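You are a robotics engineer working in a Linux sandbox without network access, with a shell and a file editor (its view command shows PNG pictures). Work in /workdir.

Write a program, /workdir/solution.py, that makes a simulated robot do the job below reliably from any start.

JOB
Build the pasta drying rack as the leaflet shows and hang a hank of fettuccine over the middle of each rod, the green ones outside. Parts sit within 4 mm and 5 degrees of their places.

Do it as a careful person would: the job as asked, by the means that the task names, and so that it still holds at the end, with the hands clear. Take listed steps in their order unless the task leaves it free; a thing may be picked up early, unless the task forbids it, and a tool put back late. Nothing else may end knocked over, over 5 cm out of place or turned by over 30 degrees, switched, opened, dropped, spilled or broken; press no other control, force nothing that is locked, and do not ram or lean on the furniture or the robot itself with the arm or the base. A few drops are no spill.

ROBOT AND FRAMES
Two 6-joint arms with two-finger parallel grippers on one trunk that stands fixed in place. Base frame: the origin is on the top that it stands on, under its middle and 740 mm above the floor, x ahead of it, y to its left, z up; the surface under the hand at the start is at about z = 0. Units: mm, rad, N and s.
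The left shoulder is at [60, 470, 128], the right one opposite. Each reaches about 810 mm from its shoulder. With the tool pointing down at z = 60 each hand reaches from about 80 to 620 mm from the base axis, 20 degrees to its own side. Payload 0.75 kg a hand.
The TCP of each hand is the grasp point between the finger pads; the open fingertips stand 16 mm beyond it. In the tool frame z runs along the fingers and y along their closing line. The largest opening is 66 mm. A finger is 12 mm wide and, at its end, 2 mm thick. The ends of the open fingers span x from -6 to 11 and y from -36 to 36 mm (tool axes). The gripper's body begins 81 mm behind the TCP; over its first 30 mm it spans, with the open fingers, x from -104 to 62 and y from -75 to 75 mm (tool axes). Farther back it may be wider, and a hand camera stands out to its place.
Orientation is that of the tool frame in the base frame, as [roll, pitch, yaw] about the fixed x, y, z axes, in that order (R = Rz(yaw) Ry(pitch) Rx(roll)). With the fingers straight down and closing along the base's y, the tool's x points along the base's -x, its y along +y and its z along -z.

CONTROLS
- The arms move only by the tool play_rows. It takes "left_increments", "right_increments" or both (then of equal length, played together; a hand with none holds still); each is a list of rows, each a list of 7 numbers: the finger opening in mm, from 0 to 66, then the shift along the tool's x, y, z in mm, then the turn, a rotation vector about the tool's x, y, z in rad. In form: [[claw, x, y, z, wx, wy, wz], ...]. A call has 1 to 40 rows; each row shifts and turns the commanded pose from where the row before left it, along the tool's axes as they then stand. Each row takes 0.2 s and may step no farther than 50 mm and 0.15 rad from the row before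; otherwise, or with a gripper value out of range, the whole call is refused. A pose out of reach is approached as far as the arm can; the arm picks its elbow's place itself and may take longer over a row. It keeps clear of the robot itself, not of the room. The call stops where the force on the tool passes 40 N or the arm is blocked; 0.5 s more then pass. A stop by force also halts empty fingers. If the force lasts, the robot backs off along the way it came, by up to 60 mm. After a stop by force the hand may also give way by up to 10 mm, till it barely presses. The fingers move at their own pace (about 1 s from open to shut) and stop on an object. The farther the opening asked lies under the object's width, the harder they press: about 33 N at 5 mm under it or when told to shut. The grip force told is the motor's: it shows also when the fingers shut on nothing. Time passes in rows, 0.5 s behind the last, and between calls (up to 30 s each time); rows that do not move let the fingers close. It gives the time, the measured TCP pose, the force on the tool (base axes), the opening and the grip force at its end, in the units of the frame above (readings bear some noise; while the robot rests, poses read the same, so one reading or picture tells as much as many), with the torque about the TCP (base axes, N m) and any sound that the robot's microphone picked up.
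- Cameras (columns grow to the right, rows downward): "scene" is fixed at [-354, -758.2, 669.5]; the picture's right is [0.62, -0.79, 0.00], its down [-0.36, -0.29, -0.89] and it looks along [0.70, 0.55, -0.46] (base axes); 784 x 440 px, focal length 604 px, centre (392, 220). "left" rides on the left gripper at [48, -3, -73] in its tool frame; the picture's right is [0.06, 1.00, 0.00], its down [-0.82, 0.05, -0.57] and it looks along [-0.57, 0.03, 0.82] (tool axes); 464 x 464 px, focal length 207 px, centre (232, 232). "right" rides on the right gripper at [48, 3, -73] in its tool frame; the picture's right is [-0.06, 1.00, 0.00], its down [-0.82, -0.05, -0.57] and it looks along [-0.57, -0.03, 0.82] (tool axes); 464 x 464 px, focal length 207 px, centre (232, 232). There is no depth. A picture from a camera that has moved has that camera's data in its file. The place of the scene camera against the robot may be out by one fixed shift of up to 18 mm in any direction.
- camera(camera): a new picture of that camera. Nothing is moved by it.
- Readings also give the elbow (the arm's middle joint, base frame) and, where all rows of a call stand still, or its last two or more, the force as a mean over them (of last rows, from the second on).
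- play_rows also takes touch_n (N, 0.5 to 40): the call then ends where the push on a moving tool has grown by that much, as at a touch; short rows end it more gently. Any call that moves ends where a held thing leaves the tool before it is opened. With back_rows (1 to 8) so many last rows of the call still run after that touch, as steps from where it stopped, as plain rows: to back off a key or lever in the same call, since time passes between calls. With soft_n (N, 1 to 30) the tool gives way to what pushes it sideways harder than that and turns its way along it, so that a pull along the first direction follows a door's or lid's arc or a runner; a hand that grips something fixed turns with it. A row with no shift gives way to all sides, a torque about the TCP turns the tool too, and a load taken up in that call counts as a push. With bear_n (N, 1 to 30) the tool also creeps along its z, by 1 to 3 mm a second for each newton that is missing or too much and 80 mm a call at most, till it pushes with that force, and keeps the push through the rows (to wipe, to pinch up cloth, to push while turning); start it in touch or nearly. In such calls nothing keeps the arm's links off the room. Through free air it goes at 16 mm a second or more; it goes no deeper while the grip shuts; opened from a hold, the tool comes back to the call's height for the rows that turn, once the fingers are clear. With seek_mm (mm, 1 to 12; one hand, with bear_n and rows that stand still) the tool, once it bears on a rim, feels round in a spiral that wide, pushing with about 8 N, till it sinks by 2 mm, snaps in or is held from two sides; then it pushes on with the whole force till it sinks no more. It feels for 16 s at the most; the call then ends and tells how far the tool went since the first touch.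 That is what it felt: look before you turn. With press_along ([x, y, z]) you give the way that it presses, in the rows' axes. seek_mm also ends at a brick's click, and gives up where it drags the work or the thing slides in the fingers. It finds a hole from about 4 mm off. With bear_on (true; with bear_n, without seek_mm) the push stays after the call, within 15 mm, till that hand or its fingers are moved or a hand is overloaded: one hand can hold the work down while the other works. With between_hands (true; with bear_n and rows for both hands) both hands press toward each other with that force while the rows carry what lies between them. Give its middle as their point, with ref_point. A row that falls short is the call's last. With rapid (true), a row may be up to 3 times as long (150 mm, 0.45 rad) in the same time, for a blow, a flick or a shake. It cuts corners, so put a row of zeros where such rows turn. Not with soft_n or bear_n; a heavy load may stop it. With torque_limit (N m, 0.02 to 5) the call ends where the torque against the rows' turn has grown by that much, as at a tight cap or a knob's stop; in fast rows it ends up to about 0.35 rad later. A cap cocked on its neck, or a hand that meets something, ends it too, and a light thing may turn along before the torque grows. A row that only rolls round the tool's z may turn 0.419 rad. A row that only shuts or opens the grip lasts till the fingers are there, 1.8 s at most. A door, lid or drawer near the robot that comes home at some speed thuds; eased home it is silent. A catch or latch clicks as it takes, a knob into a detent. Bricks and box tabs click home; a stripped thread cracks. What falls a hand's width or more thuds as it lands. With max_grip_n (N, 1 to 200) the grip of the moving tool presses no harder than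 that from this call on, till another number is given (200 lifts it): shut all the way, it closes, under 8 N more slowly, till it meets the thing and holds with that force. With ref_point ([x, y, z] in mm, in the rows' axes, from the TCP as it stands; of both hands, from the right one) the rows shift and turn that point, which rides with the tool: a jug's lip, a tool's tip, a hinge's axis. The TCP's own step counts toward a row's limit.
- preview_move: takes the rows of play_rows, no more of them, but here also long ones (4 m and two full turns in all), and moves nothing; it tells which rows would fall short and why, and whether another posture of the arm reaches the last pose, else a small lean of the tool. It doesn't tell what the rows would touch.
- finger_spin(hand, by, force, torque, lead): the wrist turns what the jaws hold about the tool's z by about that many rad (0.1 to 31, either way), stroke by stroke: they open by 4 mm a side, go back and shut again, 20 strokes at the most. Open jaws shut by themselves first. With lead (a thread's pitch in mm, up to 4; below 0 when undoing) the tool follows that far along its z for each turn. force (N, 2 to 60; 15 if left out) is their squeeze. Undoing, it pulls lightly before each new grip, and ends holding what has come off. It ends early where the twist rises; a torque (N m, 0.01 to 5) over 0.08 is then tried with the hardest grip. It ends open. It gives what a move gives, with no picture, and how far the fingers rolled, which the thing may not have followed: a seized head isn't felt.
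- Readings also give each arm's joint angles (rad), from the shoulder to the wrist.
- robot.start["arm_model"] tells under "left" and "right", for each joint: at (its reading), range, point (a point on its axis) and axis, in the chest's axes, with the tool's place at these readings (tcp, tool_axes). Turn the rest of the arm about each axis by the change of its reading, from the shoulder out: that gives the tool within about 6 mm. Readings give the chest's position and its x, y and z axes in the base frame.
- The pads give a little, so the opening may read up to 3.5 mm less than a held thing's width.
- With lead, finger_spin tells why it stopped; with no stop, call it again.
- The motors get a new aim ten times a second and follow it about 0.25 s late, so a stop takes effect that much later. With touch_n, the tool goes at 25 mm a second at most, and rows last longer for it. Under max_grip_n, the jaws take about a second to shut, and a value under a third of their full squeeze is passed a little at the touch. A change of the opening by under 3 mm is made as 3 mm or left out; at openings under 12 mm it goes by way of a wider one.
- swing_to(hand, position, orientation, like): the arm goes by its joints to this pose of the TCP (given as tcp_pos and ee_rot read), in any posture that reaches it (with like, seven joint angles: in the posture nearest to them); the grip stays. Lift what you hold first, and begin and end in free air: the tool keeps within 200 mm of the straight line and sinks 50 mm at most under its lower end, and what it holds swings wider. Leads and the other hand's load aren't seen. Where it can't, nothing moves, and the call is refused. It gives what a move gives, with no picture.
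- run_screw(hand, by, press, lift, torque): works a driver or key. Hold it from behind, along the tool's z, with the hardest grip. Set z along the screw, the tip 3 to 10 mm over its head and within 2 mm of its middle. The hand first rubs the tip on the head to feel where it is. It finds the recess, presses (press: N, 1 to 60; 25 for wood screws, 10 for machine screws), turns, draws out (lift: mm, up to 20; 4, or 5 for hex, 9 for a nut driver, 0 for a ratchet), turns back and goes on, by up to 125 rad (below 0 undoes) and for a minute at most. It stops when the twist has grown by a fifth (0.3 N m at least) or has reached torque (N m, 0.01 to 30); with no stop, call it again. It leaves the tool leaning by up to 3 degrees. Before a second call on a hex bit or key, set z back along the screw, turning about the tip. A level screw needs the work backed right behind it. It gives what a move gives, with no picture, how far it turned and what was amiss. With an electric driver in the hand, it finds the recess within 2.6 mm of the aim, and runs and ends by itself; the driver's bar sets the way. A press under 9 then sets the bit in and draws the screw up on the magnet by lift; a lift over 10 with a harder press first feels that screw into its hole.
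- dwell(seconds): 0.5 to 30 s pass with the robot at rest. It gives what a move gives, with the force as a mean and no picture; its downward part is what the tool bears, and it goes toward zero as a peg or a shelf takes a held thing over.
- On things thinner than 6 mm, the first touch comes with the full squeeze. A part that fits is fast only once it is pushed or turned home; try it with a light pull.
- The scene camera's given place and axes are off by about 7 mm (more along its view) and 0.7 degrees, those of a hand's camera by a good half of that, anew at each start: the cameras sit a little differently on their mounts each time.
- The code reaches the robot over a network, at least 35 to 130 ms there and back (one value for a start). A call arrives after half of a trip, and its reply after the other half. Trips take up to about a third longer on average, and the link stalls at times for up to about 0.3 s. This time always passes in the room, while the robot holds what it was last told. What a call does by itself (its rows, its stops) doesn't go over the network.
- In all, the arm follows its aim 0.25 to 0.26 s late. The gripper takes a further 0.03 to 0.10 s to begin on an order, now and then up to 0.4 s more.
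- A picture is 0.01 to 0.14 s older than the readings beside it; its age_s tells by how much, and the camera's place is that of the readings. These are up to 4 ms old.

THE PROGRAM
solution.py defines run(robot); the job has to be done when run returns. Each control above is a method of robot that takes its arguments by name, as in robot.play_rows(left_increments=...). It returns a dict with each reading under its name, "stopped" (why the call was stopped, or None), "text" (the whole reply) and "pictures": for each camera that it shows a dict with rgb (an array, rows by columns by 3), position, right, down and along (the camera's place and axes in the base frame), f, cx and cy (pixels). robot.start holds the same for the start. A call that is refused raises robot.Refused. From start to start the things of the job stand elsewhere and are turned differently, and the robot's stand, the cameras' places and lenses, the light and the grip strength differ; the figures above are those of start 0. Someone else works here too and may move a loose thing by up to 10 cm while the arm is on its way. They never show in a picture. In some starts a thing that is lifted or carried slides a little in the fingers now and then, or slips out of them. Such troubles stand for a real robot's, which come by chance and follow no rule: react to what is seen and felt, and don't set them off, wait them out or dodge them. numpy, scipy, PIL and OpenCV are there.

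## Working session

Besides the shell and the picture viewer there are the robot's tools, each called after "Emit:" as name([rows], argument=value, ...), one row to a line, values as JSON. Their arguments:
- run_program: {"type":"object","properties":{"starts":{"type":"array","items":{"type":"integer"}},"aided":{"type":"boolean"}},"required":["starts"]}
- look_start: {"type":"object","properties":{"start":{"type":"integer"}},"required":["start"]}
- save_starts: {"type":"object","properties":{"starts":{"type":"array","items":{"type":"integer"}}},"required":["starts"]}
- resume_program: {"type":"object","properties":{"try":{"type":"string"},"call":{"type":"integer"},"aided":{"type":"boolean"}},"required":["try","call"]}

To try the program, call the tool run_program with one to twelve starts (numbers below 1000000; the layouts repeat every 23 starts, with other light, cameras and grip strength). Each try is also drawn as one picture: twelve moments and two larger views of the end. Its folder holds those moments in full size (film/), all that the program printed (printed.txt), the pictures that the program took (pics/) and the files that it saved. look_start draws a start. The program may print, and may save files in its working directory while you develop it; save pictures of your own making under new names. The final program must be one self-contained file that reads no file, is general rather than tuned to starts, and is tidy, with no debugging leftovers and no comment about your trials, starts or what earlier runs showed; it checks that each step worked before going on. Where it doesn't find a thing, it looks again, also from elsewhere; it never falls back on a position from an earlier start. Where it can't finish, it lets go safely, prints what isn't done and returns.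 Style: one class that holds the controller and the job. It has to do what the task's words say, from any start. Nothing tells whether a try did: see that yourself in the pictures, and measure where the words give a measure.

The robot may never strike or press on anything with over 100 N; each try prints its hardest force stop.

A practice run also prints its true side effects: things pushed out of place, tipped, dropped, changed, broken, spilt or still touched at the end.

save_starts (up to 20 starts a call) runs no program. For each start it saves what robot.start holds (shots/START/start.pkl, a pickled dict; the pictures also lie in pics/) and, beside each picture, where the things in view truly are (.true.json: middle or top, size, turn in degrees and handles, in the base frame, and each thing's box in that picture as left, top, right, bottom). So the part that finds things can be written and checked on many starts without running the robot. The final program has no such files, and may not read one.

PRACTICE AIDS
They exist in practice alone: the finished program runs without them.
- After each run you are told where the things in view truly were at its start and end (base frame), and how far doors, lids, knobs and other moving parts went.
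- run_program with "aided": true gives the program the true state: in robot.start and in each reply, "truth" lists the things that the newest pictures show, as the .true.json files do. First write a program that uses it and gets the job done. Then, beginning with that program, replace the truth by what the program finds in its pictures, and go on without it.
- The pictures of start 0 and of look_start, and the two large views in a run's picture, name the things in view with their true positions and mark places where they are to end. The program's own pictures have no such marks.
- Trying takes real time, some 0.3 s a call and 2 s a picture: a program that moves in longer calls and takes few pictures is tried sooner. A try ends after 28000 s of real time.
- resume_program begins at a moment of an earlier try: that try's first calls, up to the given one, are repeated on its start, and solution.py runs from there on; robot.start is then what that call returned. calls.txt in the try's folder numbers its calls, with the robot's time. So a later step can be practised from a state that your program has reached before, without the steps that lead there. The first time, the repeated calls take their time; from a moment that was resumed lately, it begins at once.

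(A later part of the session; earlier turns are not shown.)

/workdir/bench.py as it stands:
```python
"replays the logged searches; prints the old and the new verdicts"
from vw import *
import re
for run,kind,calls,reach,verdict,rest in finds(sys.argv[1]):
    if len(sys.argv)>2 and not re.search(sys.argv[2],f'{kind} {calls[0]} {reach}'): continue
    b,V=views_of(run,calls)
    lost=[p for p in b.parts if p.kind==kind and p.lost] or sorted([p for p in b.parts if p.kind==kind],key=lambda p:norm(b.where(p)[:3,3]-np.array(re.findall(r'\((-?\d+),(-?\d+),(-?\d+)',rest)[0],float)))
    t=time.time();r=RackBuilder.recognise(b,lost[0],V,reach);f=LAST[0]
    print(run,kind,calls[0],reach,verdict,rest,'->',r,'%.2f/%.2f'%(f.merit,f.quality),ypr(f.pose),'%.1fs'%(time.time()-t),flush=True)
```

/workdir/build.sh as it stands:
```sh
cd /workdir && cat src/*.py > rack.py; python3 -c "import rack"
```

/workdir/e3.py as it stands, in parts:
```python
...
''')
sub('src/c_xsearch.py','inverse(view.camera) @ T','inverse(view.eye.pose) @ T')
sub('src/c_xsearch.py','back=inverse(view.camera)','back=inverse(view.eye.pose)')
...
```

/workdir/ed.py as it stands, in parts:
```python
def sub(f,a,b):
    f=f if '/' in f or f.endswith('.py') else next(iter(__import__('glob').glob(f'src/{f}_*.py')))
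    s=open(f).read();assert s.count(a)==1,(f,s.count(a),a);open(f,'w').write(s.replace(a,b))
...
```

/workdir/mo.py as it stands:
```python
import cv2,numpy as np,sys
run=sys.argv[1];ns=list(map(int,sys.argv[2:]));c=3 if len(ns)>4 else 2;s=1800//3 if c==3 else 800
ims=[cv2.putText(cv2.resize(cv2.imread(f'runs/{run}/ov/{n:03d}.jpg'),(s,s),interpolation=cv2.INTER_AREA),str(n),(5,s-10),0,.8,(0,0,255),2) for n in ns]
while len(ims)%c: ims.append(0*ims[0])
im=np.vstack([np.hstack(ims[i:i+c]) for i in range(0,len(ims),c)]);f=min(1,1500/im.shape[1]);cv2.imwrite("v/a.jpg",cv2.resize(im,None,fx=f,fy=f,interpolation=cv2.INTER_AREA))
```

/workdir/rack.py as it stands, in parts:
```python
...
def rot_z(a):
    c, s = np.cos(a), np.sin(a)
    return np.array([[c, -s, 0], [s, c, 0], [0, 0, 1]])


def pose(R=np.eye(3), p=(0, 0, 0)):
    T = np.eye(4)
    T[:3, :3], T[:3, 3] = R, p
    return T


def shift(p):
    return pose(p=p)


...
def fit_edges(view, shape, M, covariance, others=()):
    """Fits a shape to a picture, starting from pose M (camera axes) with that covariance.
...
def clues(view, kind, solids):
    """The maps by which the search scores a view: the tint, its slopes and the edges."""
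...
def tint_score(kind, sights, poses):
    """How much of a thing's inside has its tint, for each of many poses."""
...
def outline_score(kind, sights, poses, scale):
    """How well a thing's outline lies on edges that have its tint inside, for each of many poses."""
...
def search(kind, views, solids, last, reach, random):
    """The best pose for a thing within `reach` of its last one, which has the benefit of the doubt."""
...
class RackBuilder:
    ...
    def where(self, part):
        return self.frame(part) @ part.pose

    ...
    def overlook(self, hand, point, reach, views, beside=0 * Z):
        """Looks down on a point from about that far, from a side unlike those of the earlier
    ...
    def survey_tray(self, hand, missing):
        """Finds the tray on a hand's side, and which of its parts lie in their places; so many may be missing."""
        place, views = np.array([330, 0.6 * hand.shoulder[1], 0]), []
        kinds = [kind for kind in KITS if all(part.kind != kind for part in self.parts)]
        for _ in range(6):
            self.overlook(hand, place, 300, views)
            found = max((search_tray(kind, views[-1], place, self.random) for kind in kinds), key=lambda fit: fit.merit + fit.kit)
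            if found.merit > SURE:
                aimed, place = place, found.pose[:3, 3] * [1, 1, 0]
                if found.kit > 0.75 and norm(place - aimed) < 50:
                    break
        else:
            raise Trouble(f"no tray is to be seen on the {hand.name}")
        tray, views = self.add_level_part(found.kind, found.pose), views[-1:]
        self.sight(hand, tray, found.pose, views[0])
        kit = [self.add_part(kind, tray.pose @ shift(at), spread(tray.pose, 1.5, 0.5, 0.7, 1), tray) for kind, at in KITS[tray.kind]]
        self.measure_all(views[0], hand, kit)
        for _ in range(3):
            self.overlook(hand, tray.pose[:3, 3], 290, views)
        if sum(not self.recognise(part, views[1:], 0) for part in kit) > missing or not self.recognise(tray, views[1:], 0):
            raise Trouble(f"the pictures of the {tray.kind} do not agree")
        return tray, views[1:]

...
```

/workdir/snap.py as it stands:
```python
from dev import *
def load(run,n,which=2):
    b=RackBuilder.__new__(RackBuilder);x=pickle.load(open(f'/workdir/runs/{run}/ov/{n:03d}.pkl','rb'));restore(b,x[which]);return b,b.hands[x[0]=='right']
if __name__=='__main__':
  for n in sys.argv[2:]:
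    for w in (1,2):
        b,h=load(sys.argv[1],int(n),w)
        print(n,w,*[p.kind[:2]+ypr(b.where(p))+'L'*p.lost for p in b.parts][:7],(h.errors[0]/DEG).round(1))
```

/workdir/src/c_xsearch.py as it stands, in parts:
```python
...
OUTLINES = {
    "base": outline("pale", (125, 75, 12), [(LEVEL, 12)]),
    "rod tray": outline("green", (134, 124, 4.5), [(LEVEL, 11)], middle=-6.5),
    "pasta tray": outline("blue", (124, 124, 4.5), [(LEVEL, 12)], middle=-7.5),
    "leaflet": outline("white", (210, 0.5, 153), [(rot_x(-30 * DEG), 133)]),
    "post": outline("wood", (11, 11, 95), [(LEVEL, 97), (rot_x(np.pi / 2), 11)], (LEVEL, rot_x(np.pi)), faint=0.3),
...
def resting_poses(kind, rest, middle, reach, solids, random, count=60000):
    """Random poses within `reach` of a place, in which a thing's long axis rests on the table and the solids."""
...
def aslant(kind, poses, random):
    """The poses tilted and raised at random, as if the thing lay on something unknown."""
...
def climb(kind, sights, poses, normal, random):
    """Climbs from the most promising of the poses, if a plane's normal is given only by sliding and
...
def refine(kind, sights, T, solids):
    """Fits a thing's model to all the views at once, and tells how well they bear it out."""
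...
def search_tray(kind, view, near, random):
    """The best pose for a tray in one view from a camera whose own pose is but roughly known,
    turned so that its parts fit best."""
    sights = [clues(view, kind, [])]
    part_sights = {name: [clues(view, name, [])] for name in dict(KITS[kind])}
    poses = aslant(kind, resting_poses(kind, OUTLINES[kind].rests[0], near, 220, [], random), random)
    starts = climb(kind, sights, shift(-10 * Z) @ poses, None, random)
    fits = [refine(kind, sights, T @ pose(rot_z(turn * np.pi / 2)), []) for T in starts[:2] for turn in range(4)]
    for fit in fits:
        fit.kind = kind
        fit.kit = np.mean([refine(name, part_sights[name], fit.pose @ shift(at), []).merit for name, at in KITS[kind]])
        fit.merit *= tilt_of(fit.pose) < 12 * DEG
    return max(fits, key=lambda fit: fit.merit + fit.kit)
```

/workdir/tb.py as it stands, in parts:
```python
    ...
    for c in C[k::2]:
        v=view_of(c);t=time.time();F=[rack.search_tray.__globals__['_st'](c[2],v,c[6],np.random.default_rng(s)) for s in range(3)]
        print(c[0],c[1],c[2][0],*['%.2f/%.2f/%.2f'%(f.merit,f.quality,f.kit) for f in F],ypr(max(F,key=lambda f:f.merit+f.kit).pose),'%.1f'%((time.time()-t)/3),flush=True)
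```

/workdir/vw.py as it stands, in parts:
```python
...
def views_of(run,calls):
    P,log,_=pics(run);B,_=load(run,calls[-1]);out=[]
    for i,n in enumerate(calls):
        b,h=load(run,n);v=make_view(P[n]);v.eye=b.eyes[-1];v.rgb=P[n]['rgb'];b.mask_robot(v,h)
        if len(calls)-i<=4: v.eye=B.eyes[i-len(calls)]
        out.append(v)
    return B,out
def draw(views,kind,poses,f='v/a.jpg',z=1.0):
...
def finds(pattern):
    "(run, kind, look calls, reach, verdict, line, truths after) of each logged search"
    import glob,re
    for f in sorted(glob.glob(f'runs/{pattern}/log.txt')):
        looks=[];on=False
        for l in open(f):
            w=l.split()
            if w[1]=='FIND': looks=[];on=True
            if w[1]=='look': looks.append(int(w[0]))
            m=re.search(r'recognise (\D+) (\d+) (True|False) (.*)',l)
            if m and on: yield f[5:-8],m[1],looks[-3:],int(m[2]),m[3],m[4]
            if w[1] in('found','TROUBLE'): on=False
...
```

```bash
cd /workdir && cat ed.py && python3 - <<'EOF'
from ed import *
f='src/c_xsearch.py'
sub(f,'''    poses = aslant(kind, resting_poses(kind, OUTLINES[kind].rests[0], near, 220, [], random), random)
    starts = climb(kind, sights, shift(-10 * Z) @ poses, None, random)
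    fits = [refine(kind, sights, T @ pose(rot_z(turn * np.pi / 2)), []) for T in starts[:2] for turn in range(4)]
''','''    level, starts = resting_poses(kind, OUTLINES[kind].rests[0], near, 220, [], random), []
    for _ in range(3):
        starts += climb(kind, sights, shift(-10 * Z) @ aslant(kind, level, random), None, random)[:2]
    fits = [refine(kind, sights, T @ pose(rot_z(turn * np.pi / 2)), []) for T in starts for turn in range(4)]
''')
sub('e','''        for _ in range(6):
            self.overlook(hand, place, 300, views)''','''        for least in np.linspace(0.95, 0.7, 6):
            self.overlook(hand, place, 300, views)''')
sub('e','if found.kit > 0.75 and','if found.kit > least and')
EOF
sh build.sh && sed -i 's/for s in range(3)\]/for s in range(2)]/; s|(time.time()-t)/3|(time.time()-t)/2|' tb.py && (python3 tb.py 0 > o1.txt & python3 tb.py 1 > o2.txt; wait); cat o1.txt o2.txt | awk '{split($4,a,"/");split($5,b,"/"); if (a[3]<0.97||b[3]<0.97) print}'
```

```text
def sub(f,a,b):
    f=f if '/' in f or f.endswith('.py') else next(iter(__import__('glob').glob(f'src/{f}_*.py')))
    s=open(f).read();assert s.count(a)==1,(f,s.count(a),a);open(f,'w').write(s.replace(a,b))
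def between(f,a,e,b):
    "replaces from the start of a to the start of e"
    f=f if '/' in f or f.endswith('.py') else next(iter(__import__('glob').glob(f'src/{f}_*.py')))
    s=open(f).read();i=s.index(a);j=s.index(e,i+1) if e else len(s);open(f,'w').write(s[:i]+b+s[j:])
79
027_start42 5 r 1.24/0.87/0.95 1.20/0.80/1.13 (330,188,12 y-89 t2) 4.4
029_start112 5 r 1.10/0.80/0.93 1.11/0.81/0.92 (332,130,14 y-90 t7) 4.2
031_start122 16 p 1.20/0.80/0.79 1.19/0.79/0.79 (325,-391,9 y-103 t2) 4.7
031_start123 16 p 1.18/0.78/0.79 1.19/0.79/0.78 (325,-419,8 y-92 t3) 4.5
031_start124 16 p 1.24/0.84/0.95 1.24/0.84/0.95 (328,-348,8 y-87 t3) 4.7
79
026_start36 14 p 1.26/0.86/0.87 1.16/0.76/0.87 (328,-354,7 y-89 t2) 4.3
026_start38 14 p 1.16/0.76/0.78 1.12/0.72/1.12 (343,-318,22 y-89 t7) 4.7
027_start41 12 p 1.05/0.68/0.79 1.04/0.67/0.69 (315,-389,21 y-90 t7) 3.6
027_start41 23 p 1.16/0.76/0.96 1.16/0.76/0.96 (309,-397,10 y-92 t2) 4.4
027_start42 14 p 1.18/0.78/0.92 1.18/0.78/0.92 (316,-385,8 y-91 t2) 4.3
029_start105 14 p 1.27/0.87/0.89 1.26/0.86/0.89 (327,-352,5 y-89 t2) 4.6
029_start112 14 p 1.20/0.80/0.59 1.20/0.80/0.59 (345,-418,10 y-94 t2) 4.2
031_start121 14 p 1.26/0.86/0.94 1.26/0.86/0.94 (328,-325,14 y-94 t2) 5.1
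031_start124 14 p 1.20/0.80/0.82 1.21/0.81/0.83 (323,-341,9 y-87 t2) 4.6
```

```bash
cd /workdir && grep -h -E "TRUTH|DROP|recognise|FIND" runs/031_start121/log.txt | sed -n 14,60p; cat s1.py; python3 bench.py '031_start121' 'rod'
```

```text
20   recognise pasta tray 0 True 1.30/0.90 (315,-332,10 y-93 t1)
20   recognise leaflet 200 True 1.28/0.88 (591,-326,133 y-91 t29)
41 DROP rod (320,244,61 y-90 t0)
46 FIND rod (320,243,63 y-90 t0)
53   recognise rod 130 True 1.19/0.79 (311,243,26 y93 t10)
57   recognise rod 15 True 1.19/0.79 (312,244,27 y-87 t4)
58 TRUTH rod [309. 245.  25.]
59 TRUTH rod [309. 245.  25.]
68 DROP post (417,165,138 y-91 t1)
73 FIND post (417,165,144 y-91 t1)
82   recognise post 130 True 1.03/0.83 (419,166,101 y-92 t1)
86   recognise post 15 True 1.00/0.79 (419,168,100 y-91 t2)
87 TRUTH post [417. 170. 101.]
88 TRUTH post [417. 170. 101.]
96 DROP rod (230,246,67 y-91 t1)
101 FIND rod (231,245,69 y-91 t1)
108   recognise rod 130 False 0.96/0.64 (230,242,31 y-91 t10)
109 TRUTH rod [229. 246.  22.]
109 FIND rod (231,245,69 y-91 t1)
115   recognise rod 200 False 0.87/0.74 (239,30,30 y-173 t55)
116 TRUTH rod [229. 246.  22.]
116 FIND rod (229,246,22 y0 t0)
122   recognise rod 130 True 1.14/0.74 (232,245,13 y90 t13)
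126   recognise rod 15 True 1.06/0.70 (232,244,11 y-90 t6)
134 DROP bar (322,-250,56 y-93 t0)
139 FIND bar (324,-250,58 y-93 t0)
146   recognise bar 130 True 1.31/0.91 (322,-250,16 y87 t1)
150   recognise bar 15 True 1.32/0.92 (322,-250,16 y-93 t0)
151 TRUTH bar [ 325. -246.   17.]
152 TRUTH bar [ 325. -246.   17.]
160 DROP yellow hank (285,-397,99 y-94 t1)
165 FIND yellow hank (286,-396,101 y-93 t1)
172   recognise yellow hank 130 True 1.24/0.91 (312,-311,44 y174 t127)
176   recognise yellow hank 15 True 1.33/0.93 (313,-312,46 y-5 t126)
177 TRUTH yellow hank [ 315. -306.   41.]
178 TRUTH yellow hank [ 315. -306.   41.]
186 DROP green hank (344,-399,98 y-93 t1)
191 FIND green hank (344,-399,100 y-93 t2)
198   recognise green hank 130 True 1.22/0.88 (343,-400,59 y87 t0)
202   recognise green hank 15 True 1.21/0.88 (343,-400,59 y-94 t0)
203 TRUTH green hank [ 347. -396.   59.]
204 TRUTH green hank [ 347. -396.   59.]
from vw import *
def setup(run,calls,kind):
    b,V=views_of(run,calls)
    part=[p for p in b.parts if p.kind==kind and p.lost]
    known=[(o.shape.boxes,b.where(o)) for o in b.parts if not o.lost]
    return b,V,part[0],known
if __name__=='__main__':
  for run,calls,kind,T in [('030_start120',[74,76,78],'post',None),('030_start120',[87,89,91],'post',None),('030_start120',[96,98,100],'post',None),
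     ('030_start118',[169,171,173],'rod',pose(rot_z(-np.pi/2),(360,190,21))),('030_start118',[178,180,182],'rod',pose(rot_z(-np.pi/2),(360,190,21)))]:
    b,V,part,known=setup(run,calls,kind);S=[clues(v,kind,known) for v in V];rng=np.random.default_rng(0)
    if T is None:
        P=resting_poses(kind,(rot_x(np.pi/2),35),np.array([195,-45,0]),30,False,rng);T=climb(kind,S,P,True,rng)[0]
    f=max((refine(kind,S,T@pose(R),known) for R in OUTLINES[kind].flips),key=lambda f:f.merit)
    t=time.time();g=search(kind,V,known,b.where(part),130,rng)
    print(run,calls,'true',ypr(f.pose),'%.2f %.2f'%(f.merit,f.quality),[outline_score(kind,S,f.pose[None],s).round(2) for s in (0,1)],tint_score(kind,S,f.pose[None]),'| found',ypr(g.pose),'%.2f %.2f'%(g.merit,g.quality),[outline_score(kind,S,g.pose[None],s).round(2) for s in (0,1)],'%.1fs'%(time.time()-t))
    draw(V,kind,[f.pose,g.pose],f'v/s{calls[0]}.jpg')
031_start121 rod 49 130 True 1.19/0.79 (311,243,26 y93 t10) -> True 1.19/0.79 (311,244,25 y93 t19) 2.2s
031_start121 rod 53 15 True 1.19/0.79 (312,244,27 y-87 t4) -> True 1.19/0.79 (312,244,27 y-87 t4) 2.4s
031_start121 rod 104 130 False 0.96/0.64 (230,242,31 y-91 t10) -> False 0.96/0.64 (230,242,31 y-91 t10) 2.3s
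031_start121 rod 111 200 False 0.87/0.74 (239,30,30 y-173 t55) -> True 1.07/0.70 (231,242,22 y-91 t14) 2.4s
031_start121 rod 118 130 True 1.14/0.74 (232,245,13 y90 t13) -> True 1.01/0.61 (231,245,19 y91 t10) 2.4s
031_start121 rod 122 15 True 1.06/0.70 (232,244,11 y-90 t6) -> True 1.06/0.70 (232,244,11 y-90 t6) 2.3s
```

```bash
cd /workdir && cat > s3.py <<'EOF'
from vw import *
import sys
run,calls,kind=sys.argv[1],eval(sys.argv[2]),sys.argv[3]
b,V=views_of(run,calls)
part=[p for p in b.parts if p.kind==kind and p.lost][0]
known=[(BOARD if o is b.base else o.shape.boxes,b.where(o)) for o in b.parts if not o.lost]
S=[clues(v,kind,known) for v in V]
g=search(kind,V,known,b.where(part),130,np.random.default_rng(0))
T=[g.pose]
print('found',ypr(g.pose),g.merit,g.quality)
if len(sys.argv)>4:
    f=refine(kind,S,eval(sys.argv[4]),known);T.append(f.pose);print('given',ypr(f.pose),f.merit,f.quality)
draw(V,kind,T,z=1.4)
EOF
python3 s3.py 031_start121 [104,106,108] rod "pose(rot_z(-91*DEG),(230,245,22))"; grep -E "^10[0-9] .*look" runs/031_start121/log.txt
```

```text
found (230,242,31 y-91 t10) 0.9556203908545602 0.6366536207435125
given (230,243,23 y-90 t7) 1.0690494775906862 0.7159334770162503
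104   look l ro98/83 ro58/66 ro83/63 ro87/67 po85/71 po99/13
106   look l ro100/78 ro87/65 ro94/62 ro83/68 po86/22 po90/61
108   look l ba85/103 ro100/70 ro76/69 ro85/79 ro80/59
```

View /workdir/v/a.jpg

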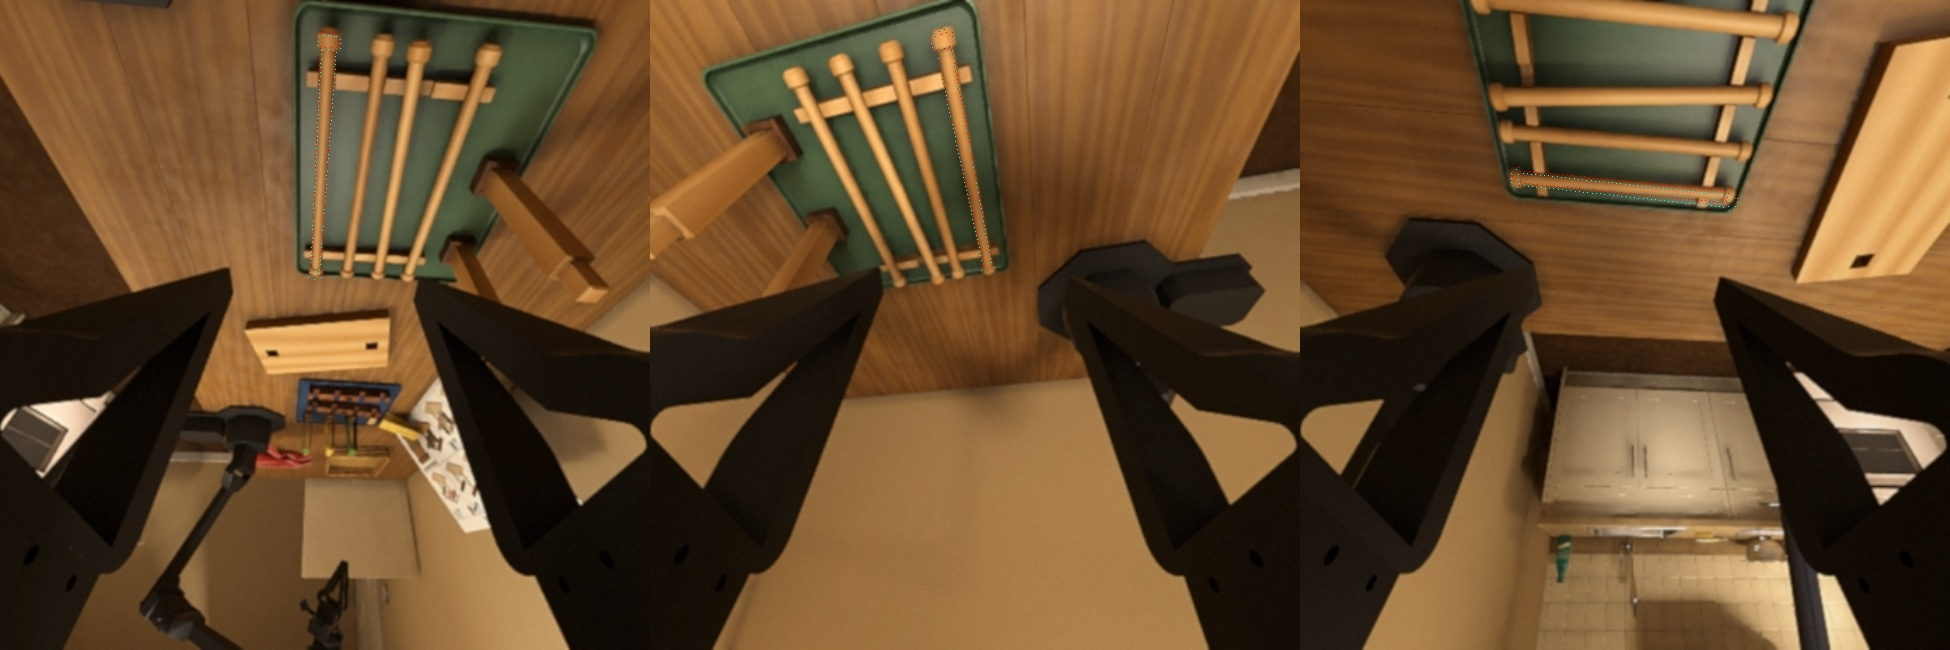

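```bash
cd /workdir && cat > ds.py <<'EOF'
"candidates of the logged searches, labelled by the truth"
from vw import *
import glob,re
def cases(pattern):
    for f in sorted(glob.glob(f'runs/{pattern}/log.txt')):
        looks=[];pend=[];on=False
        for l in open(f):
            w=l.split()
            if w[1]=='FIND': looks=[];on=True
            if w[1]=='look': looks.append(int(w[0]))
            m=re.search(r'recognise (\D+) (\d+) (True|False) (.*)',l)
            if m and on: pend.append((f[5:-8],m[1],looks[-3:],int(m[2]),m[3],m[4]))
            if w[1] in('found','TROUBLE'): on=False
            if w[1]=='DROP': pend=[]
            m=re.search(r'TRUTH (\D+) \[(.*)\]',l)
            if m:
                for p in pend:
                    if p[1]==m[1]: yield (*p,np.array(m[2].split(),float))
                pend=[]
def setup(run,calls,kind,rest):
    b,V=views_of(run,calls)
    at=np.array(re.findall(r'\((-?\d+),(-?\d+),(-?\d+)',rest)[0],float)
    part=([p for p in b.parts if p.kind==kind and p.lost] or sorted([p for p in b.parts if p.kind==kind],key=lambda p:norm(b.where(p)[:3,3]-at)))[0]
    known=[(BOARD if o is b.base else o.shape.boxes,b.where(o)) for o in b.parts if not o.lost and o is not part]
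    return b,V,part,known
def feats(kind,S,T,known):
    q=[]
    for level in (3.,1.5,.6):
        doubt=np.diag(np.repeat([level,level/70],3)**2)
        F=[f for s in S if (f:=fit_edges(s.view,MODELS[kind],s.back@T,doubt,[(bx,s.back@U) for bx,U in known]))]
        q.append(sum(f.quality*f.count for f in F)/(sum(f.count for f in F)+8))
    return q+[sum(f.count for f in F),outline_score(kind,S,T[None],0)[0],outline_score(kind,S,T[None],1)[0],tint_score(kind,S,T[None])[0]]
if __name__=='__main__':
    out=[]
    for run,kind,calls,reach,verdict,rest,truth in list(cases(sys.argv[1]))[int(sys.argv[2])::2]:
        if reach<50: continue
        b,V,part,known=setup(run,calls,kind,rest);S=[clues(v,kind,known) for v in V];rng=np.random.default_rng(0);form=OUTLINES[kind]
        ver=lambda T:max((refine(kind,S,T@pose(R),known) for R in form.flips),key=lambda fit:fit.support*(1+.2*fit.pose[2,2]))
        C=[]
        for mid,r in ((truth,12),(b.where(part)[:3,3],200),(b.where(part)[:3,3]+[0,150,0],120),(b.where(part)[:3,3]-[0,150,0],120)):
            for re_ in form.rests:
                P=resting_poses(kind,re_,mid,r,known,rng);st=climb(kind,S,P,Z,rng)
                if re_[1]<30: st+=climb(kind,S,aslant(kind,P,rng),None,rng)
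                C+=map(ver,st)
        d=lambda f:norm(f.pose[:3,3]-truth)
        t=max((f for f in C if d(f)<16),key=lambda f:f.merit,default=None);F=sorted((f for f in C if d(f)>60),key=lambda f:-f.merit)[:2]
        for lab,f in [('T',t)]+[('F',f) for f in F]:
            if f: x=feats(kind,S,f.pose,known);out.append((run,kind,calls,lab,f.pose,f.merit,x));print(run,kind,calls[0],lab,'%.2f'%f.merit,np.array(x).round(2),ypr(f.pose),flush=True)
    pickle.dump(out,open(f'ds{sys.argv[2]}.pkl','wb'))
EOF
(timeout 570 python3 ds.py '031*' 0 > o1.txt & timeout 570 python3 ds.py '031*' 1 > o2.txt; wait); cat o1.txt o2.txt | sort -k2,2 -k1,1 -s | awk '$4=="T"||$5=="T"||(($4=="F"&&$5>0.8)||($5=="F"&&$6>0.8))' | sed 's/031_start//'
```

```text
121 bar 142 T 1.31 [  0.9    0.91   0.91 316.     2.7    1.77   0.89] (322,-250,16 y-93 t1)
121 bar 142 F 0.82 [  0.46   0.48   0.52 110.     1.35   0.79   0.  ] (239,-67,28 y101 t162)
122 bar 55 T 1.26 [  0.89   0.89   0.89 322.     1.43   0.94   0.52] (307,-267,21 y79 t63)
123 bar 80 T 1.31 [  0.91   0.91   0.91 299.     2.49   1.52   0.89] (317,-350,15 y-91 t1)
123 bar 80 F 0.87 [  0.61   0.6    0.57 220.     1.21   0.74   0.11] (268,-255,45 y-102 t149)
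123 bar 80 F 0.83 [  0.55   0.57   0.55 227.     1.19   0.69   0.18] (290,-262,49 y78 t150)
125 bar 79 T 1.23 [  0.83   0.83   0.83 270.     2.07   1.14   0.68] (242,-31,34 y-92 t0)
121 green hank 194 T 1.22 [ 0.88  0.88  0.88 85.    1.28  0.85  0.25] (343,-400,59 y87 t0)
121 green hank 194 F 1.19 [  0.92   0.92   0.92 126.     1.21   0.66   0.02] (483,-410,37 y-92 t68)
121 green hank 194 F 1.03 [  0.78   0.83   0.81 101.     1.     0.55   0.01] (487,-404,24 y-61 t78)
122 green hank 146 T 1.26 [ 0.86  0.86  0.86 96.    1.94  1.27  0.58] (334,-128,79 y-101 t1)
122 green hank 146 F 0.82 [ 0.56  0.59  0.52 62.    1.25  0.7   0.36] (362,-104,28 y164 t60)
123 green hank 188 T 1.18 [ 0.86  0.87  0.87 80.    1.3   0.76  0.29] (346,-500,60 y91 t0)
123 green hank 188 F 0.96 [ 0.71  0.7   0.68 25.    1.33  0.68  0.  ] (559,-647,42 y-93 t110)
123 green hank 188 F 0.93 [ 0.71  0.71  0.7  63.    1.33  0.58  0.  ] (541,-642,66 y51 t128)
124 green hank 79 T 1.27 [ 0.89  0.86  0.86 81.    1.74  1.02  0.48] (327,-297,61 y90 t0)
124 green hank 79 F 1.03 [ 0.65  0.76  0.73 41.    1.43  0.74  0.  ] (305,-77,37 y-150 t72)
124 green hank 79 F 1.01 [ 0.77  0.69  0.7  37.    1.55  0.79  0.  ] (313,-69,28 y53 t84)
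125 green hank 52 T 1.29 [  0.92   0.92   0.88 141.     1.8    1.2    0.66] (269,-189,42 y-29 t72)
125 green hank 52 F 0.88 [ 0.63  0.64  0.63 63.    1.14  0.61  0.  ] (271,-50,18 y-99 t93)
125 green hank 52 F 0.87 [ 0.64  0.63  0.63 64.    1.1   0.61  0.  ] (271,-50,18 y81 t93)
121 post 78 T 1.03 [  0.83   0.84   0.83 175.     0.7    0.5    0.52] (419,166,101 y178 t1)
122 post 111 T 1.14 [  0.9    0.95   0.95 192.     0.67   0.49   0.69] (332,187,26 y0 t83)
122 post 111 F 0.88 [ 0.55  0.55  0.53 95.    1.21  0.89  0.85] (281,-93,19 y-68 t96)
122 post 111 F 0.87 [ 0.63  0.63  0.62 48.    1.05  0.69  0.87] (296,-100,9 y-77 t91)
122 post 186 T 1.11 [  0.91   0.91   0.91 170.     0.7    0.52   0.57] (413,164,100 y180 t0)
122 post 186 F 0.85 [ 0.68  0.61  0.62 78.    0.98  0.58  0.83] (293,-83,21 y-77 t98)
122 post 186 F 0.83 [  0.63   0.64   0.56 125.     0.95   0.66   0.81] (299,-76,35 y-81 t98)
122 post 118 T 1.08 [  0.92   0.92   0.9  184.     0.59   0.44   0.75] (332,186,26 y-180 t82)
122 post 118 F 0.98 [ 0.65  0.66  0.65 90.    1.14  0.84  0.85] (285,-90,22 y-80 t98)
122 post 118 F 0.98 [  0.66   0.65   0.65 103.     1.15   0.84   0.86] (304,-83,25 y100 t100)
123 post 135 T 1.10 [  0.87   0.87   0.87 187.     0.74   0.57   0.61] (381,-34,97 y178 t0)
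123 post 216 T 0.69 [  0.54   0.55   0.53 174.     0.6    0.4    0.52] (413,178,102 y118 t3)
124 post 107 T 1.33 [  0.93   0.93   0.93 207.     1.42   1.02   0.82] (396,1,121 y90 t0)
124 post 162 T 1.07 [  0.9    0.9    0.9  174.     0.63   0.44   0.46] (418,172,100 y-180 t1)
125 post 107 T 1.11 [  0.92   0.9    0.9  177.     0.72   0.51   0.53] (416,169,101 y-1 t1)
125 post 107 F 0.84 [ 0.78  0.67  0.67 90.    0.73  0.4   0.35] (328,6,-4 y87 t89)
125 post 107 F 0.83 [ 0.78  0.68  0.66 91.    0.74  0.41  0.38] (328,6,-4 y-92 t88)
125 post 169 T 1.27 [  0.91   0.91   0.92 183.     1.22   0.88   0.7 ] (344,35,96 y89 t0)
121 rod 49 T 1.19 [  0.79   0.79   0.79 193.     2.12   1.24   0.43] (311,243,25 y93 t17)
121 rod 104 T 1.05 [  0.71   0.7    0.69 197.     1.64   0.88   0.24] (230,243,23 y-91 t17)
121 rod 104 F 0.83 [ 0.57  0.37  0.43 80.    1.85  1.09  0.79] (239,10,27 y-172 t45)
121 rod 111 T 1.04 [  0.66   0.71   0.71 200.     1.62   0.84   0.21] (231,241,23 y-91 t2)
121 rod 111 F 0.87 [ 0.77  0.76  0.75 58.    0.95  0.32  0.01] (239,17,16 y-174 t49)
121 rod 111 F 0.85 [ 0.74  0.42  0.44 70.    1.83  1.11  0.76] (243,8,26 y14 t4)
122 rod 83 T 1.24 [  0.85   0.86   0.85 182.     1.87   1.01   0.3 ] (269,145,21 y90 t0)
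122 rod 83 F 1.15 [ 0.66  0.73  0.77 72.    1.89  1.19  0.74] (295,-75,27 y12 t1)
122 rod 83 F 1.02 [ 0.81  0.85  0.67 87.    1.43  0.73  0.43] (301,-51,39 y-166 t40)
123 rod 54 T 1.24 [  0.85   0.85   0.84 193.     1.83   1.01   0.26] (268,141,22 y90 t1)
123 rod 54 F 0.93 [  0.5    0.5    0.52 203.     1.94   1.02   0.28] (269,214,23 y89 t4)
123 rod 54 F 0.92 [  0.5    0.5    0.52 205.     2.01   1.1    0.35] (268,211,26 y90 t15)
123 rod 162 T 1.19 [  0.79   0.79   0.78 195.     1.97   1.16   0.67] (320,-185,30 y89 t6)
124 rod 134 T 1.25 [  0.76   0.87   0.86 173.     1.79   1.06   0.42] (366,102,23 y-85 t15)
124 rod 189 T 1.20 [  0.81   0.82   0.81 194.     1.84   1.05   0.35] (229,247,23 y90 t24)
125 rod 134 F 0.89 [  0.57   0.67   0.66 164.     1.05   0.54   0.16] (249,97,21 y91 t12)
125 rod 134 F 0.82 [  0.48   0.57   0.58 162.     1.17   0.63   0.11] (248,139,27 y-88 t7)
125 rod 196 T 1.24 [  0.85   0.89   0.89 188.     1.64   0.9    0.21] (316,187,20 y86 t16)
125 rod 141 F 0.86 [  0.58   0.59   0.62 191.     1.13   0.62   0.2 ] (248,102,28 y91 t3)
121 yellow hank 168 T 1.24 [ 0.92  0.92  0.92 97.    1.27  0.81  0.45] (311,-314,47 y-6 t127)
121 yellow hank 168 F 1.31 [  0.91   0.91   0.91 110.     1.96   1.29   0.75] (483,-410,37 y88 t68)
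121 yellow hank 168 F 1.31 [  0.91   0.91   0.91 110.     1.96   1.29   0.75] (483,-410,37 y-92 t69)
122 yellow hank 223 T 1.23 [  0.85   0.85   0.84 105.     1.64   0.98   0.43] (262,-158,80 y-101 t1)
123 yellow hank 107 T 1.29 [ 0.89  0.89  0.89 69.    2.64  1.73  0.82] (478,-182,15 y-178 t92)
123 yellow hank 107 F 0.99 [ 0.84  0.84  0.83 44.    0.88  0.4   0.  ] (491,-623,37 y-115 t62)
123 yellow hank 107 F 0.95 [ 0.84  0.83  0.82 56.    0.82  0.39  0.  ] (534,-537,7 y2 t85)
124 yellow hank 51 T 1.15 [  0.86   0.86   0.85 100.     1.21   0.75   0.31] (421,-393,61 y90 t1)
124 yellow hank 51 F 1.05 [ 0.83  0.83  0.83 63.    1.23  0.55  0.  ] (428,-678,13 y-115 t79)
124 yellow hank 51 F 0.98 [ 0.76  0.75  0.76 54.    1.22  0.56  0.  ] (471,-668,28 y71 t97)
125 yellow hank 222 T 1.03 [ 0.86  0.85  0.83 66.    1.12  0.69  0.38] (406,-400,59 y87 t0)
125 yellow hank 222 F 1.00 [ 0.62  0.61  0.6  74.    1.83  1.02  0.78] (310,-148,50 y67 t81)
125 yellow hank 222 F 0.99 [ 0.63  0.62  0.59 38.    1.69  1.06  0.58] (346,-156,77 y-160 t62)
```

```bash
cd /workdir && grep -E "SURVEY|yellow" runs/031_start121/log.txt | head -20; cat runs/031_start121/printed.txt | tail -20; python3 mo.py 031_start121 16 18 168 172
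```

```text
20   recognise yellow hank 0 True 1.17/0.88 (282,-391,61 y-93 t0)
20   recognise yellow hank 0 False 0.61/0.53 (397,-398,52 y-89 t2)
33 SURVEY ro(327,244,11 y-91 t0) ro(231,245,22 y-91 t0) ro(274,245,22 y-91 t0) ro(317,245,22 y-91 t0) ro(361,243,22 y-91 t0) po(419,263,101 y-92 t0) po(418,167,101 y-91 t0) pa(317,-337,12 y-93 t0) ba(322,-249,16 y-93 t0) ba(319,-329,17 y-101 t0) gr(224,-392,59 y-93 t0) gr(343,-398,59 y-94 t0) ye(284,-395,60 y-93 t0) ye(402,-401,59 y-93 t0)L le(595,-330,133 y-91 t30) ba(246,-60,12 y10 t0)
152 PICK yellow hank r w22 l15 c0.0+0.2 at [ 284. -397.   59.] t 345.4 cpu 65
160 DROP yellow hank (285,-397,99 y-94 t1)
165 FIND yellow hank (286,-396,101 y-93 t1)
172   recognise yellow hank 130 True 1.24/0.91 (312,-311,44 y174 t127)
176   recognise yellow hank 15 True 1.33/0.93 (313,-312,46 y-5 t126)
177 TRUTH yellow hank [ 315. -306.   41.]
178 TRUTH yellow hank [ 315. -306.   41.]
59 rod OK (312,242,25 y-87 t3) [309. 245.  25.]
73 find post
87 post OK (418,167,102 y-90 t0) [417. 170. 101.]
88 post OK (418,167,102 y-90 t0) [417. 170. 101.]
101 find rod
108 Trouble: a rod is not to be seen
109 rod MISS (231,245,69 y-91 t1) [229. 246.  22.]
109 find rod
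115 Trouble: a rod is not to be seen
116 rod MISS (231,245,69 y-91 t1) [229. 246.  22.]
116 find rod
139 find bar
151 bar OK (322,-250,17 y-93 t0) [ 325. -246.   17.]
152 bar OK (322,-250,17 y-93 t0) [ 325. -246.   17.]
165 find yellow hank
177 yellow hank OK (313,-310,44 y-6 t127) [ 315. -306.   41.]
178 yellow hank OK (313,-310,44 y-6 t127) [ 315. -306.   41.]
191 find green hank
203 green hank OK (343,-400,59 y-95 t0) [ 347. -396.   59.]
204 green hank OK (343,-400,59 y-95 t0) [ 347. -396.   59.]
```

View /workdir/v/a.jpg

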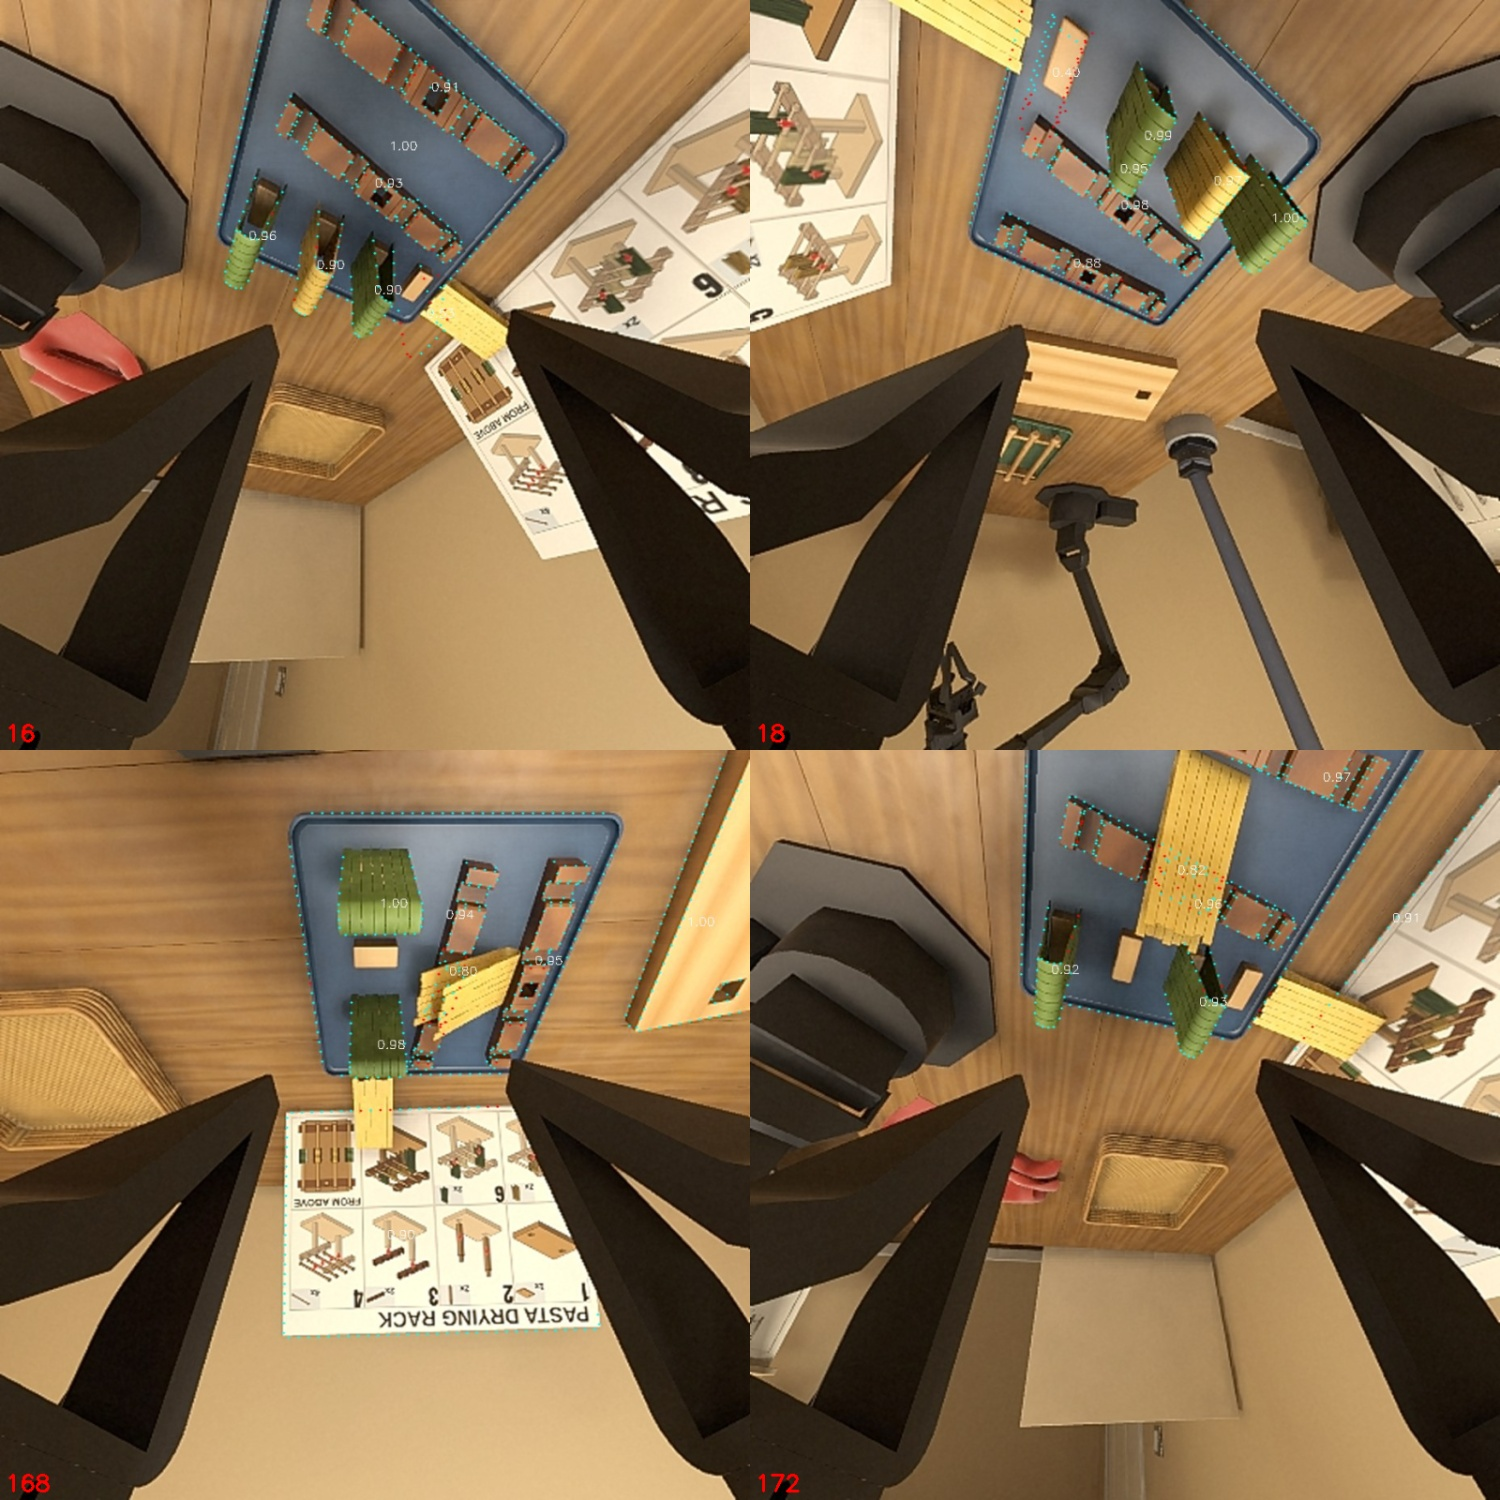

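```bash
cd /workdir && ls runs/031_start121 runs/031_start121/pics | head -30; head -20 runs/031_start121/calls.txt; python3 - <<'EOF'
import cv2,glob,numpy as np
fs=sorted(glob.glob('runs/031_start121/pics/*.png'))
fs=[f for f in fs if '000_scene' in f or '000_right' in f]+[f for f in fs if '000_' not in f][:7]
print(fs)
ims=[cv2.resize(cv2.imread(f),(464,464)) if 'scene' not in f else cv2.resize(cv2.imread(f),(464,464)) for f in fs]
cv2.imwrite('v/a.jpg',np.vstack([np.hstack(ims[i:i+3]) for i in (0,3,6)]))
EOF
```

```text
runs/031_start121:
calls.txt
dev.pkl
film
film.png
log.txt
log2.txt
ov
pics
printed.txt
solution.py

runs/031_start121/pics:
000_left.json
000_left.png
000_right.json
000_right.png
000_scene.json
000_scene.png
001_left.json
001_left.png
002_right.json
002_right.png
006_left.json
006_left.png
009_left.json
009_left.png
012_left.json
012_left.png
014_left.json
1 0.1 s camera
2 0.4 s camera
3 2.9 s play_rows
4 5.8 s play_rows
5 5.9 s camera
6 12.7 s play_rows
7 12.8 s camera
8 18.6 s play_rows
9 18.8 s camera
10 21.7 s play_rows
11 21.9 s camera
12 28.4 s play_rows
13 30.8 s play_rows
14 30.9 s camera
15 37.2 s play_rows
16 37.4 s camera
17 44.0 s play_rows
18 44.2 s camera
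19 47.9 s play_rows
20 48.1 s camera
['runs/031_start121/pics/000_right.png', 'runs/031_start121/pics/000_scene.png', 'runs/031_start121/pics/001_left.png', 'runs/031_start121/pics/002_right.png', 'runs/031_start121/pics/006_left.png', 'runs/031_start121/pics/009_left.png', 'runs/031_start121/pics/012_left.png', 'runs/031_start121/pics/014_left.png', 'runs/031_start121/pics/018_right.png']
```

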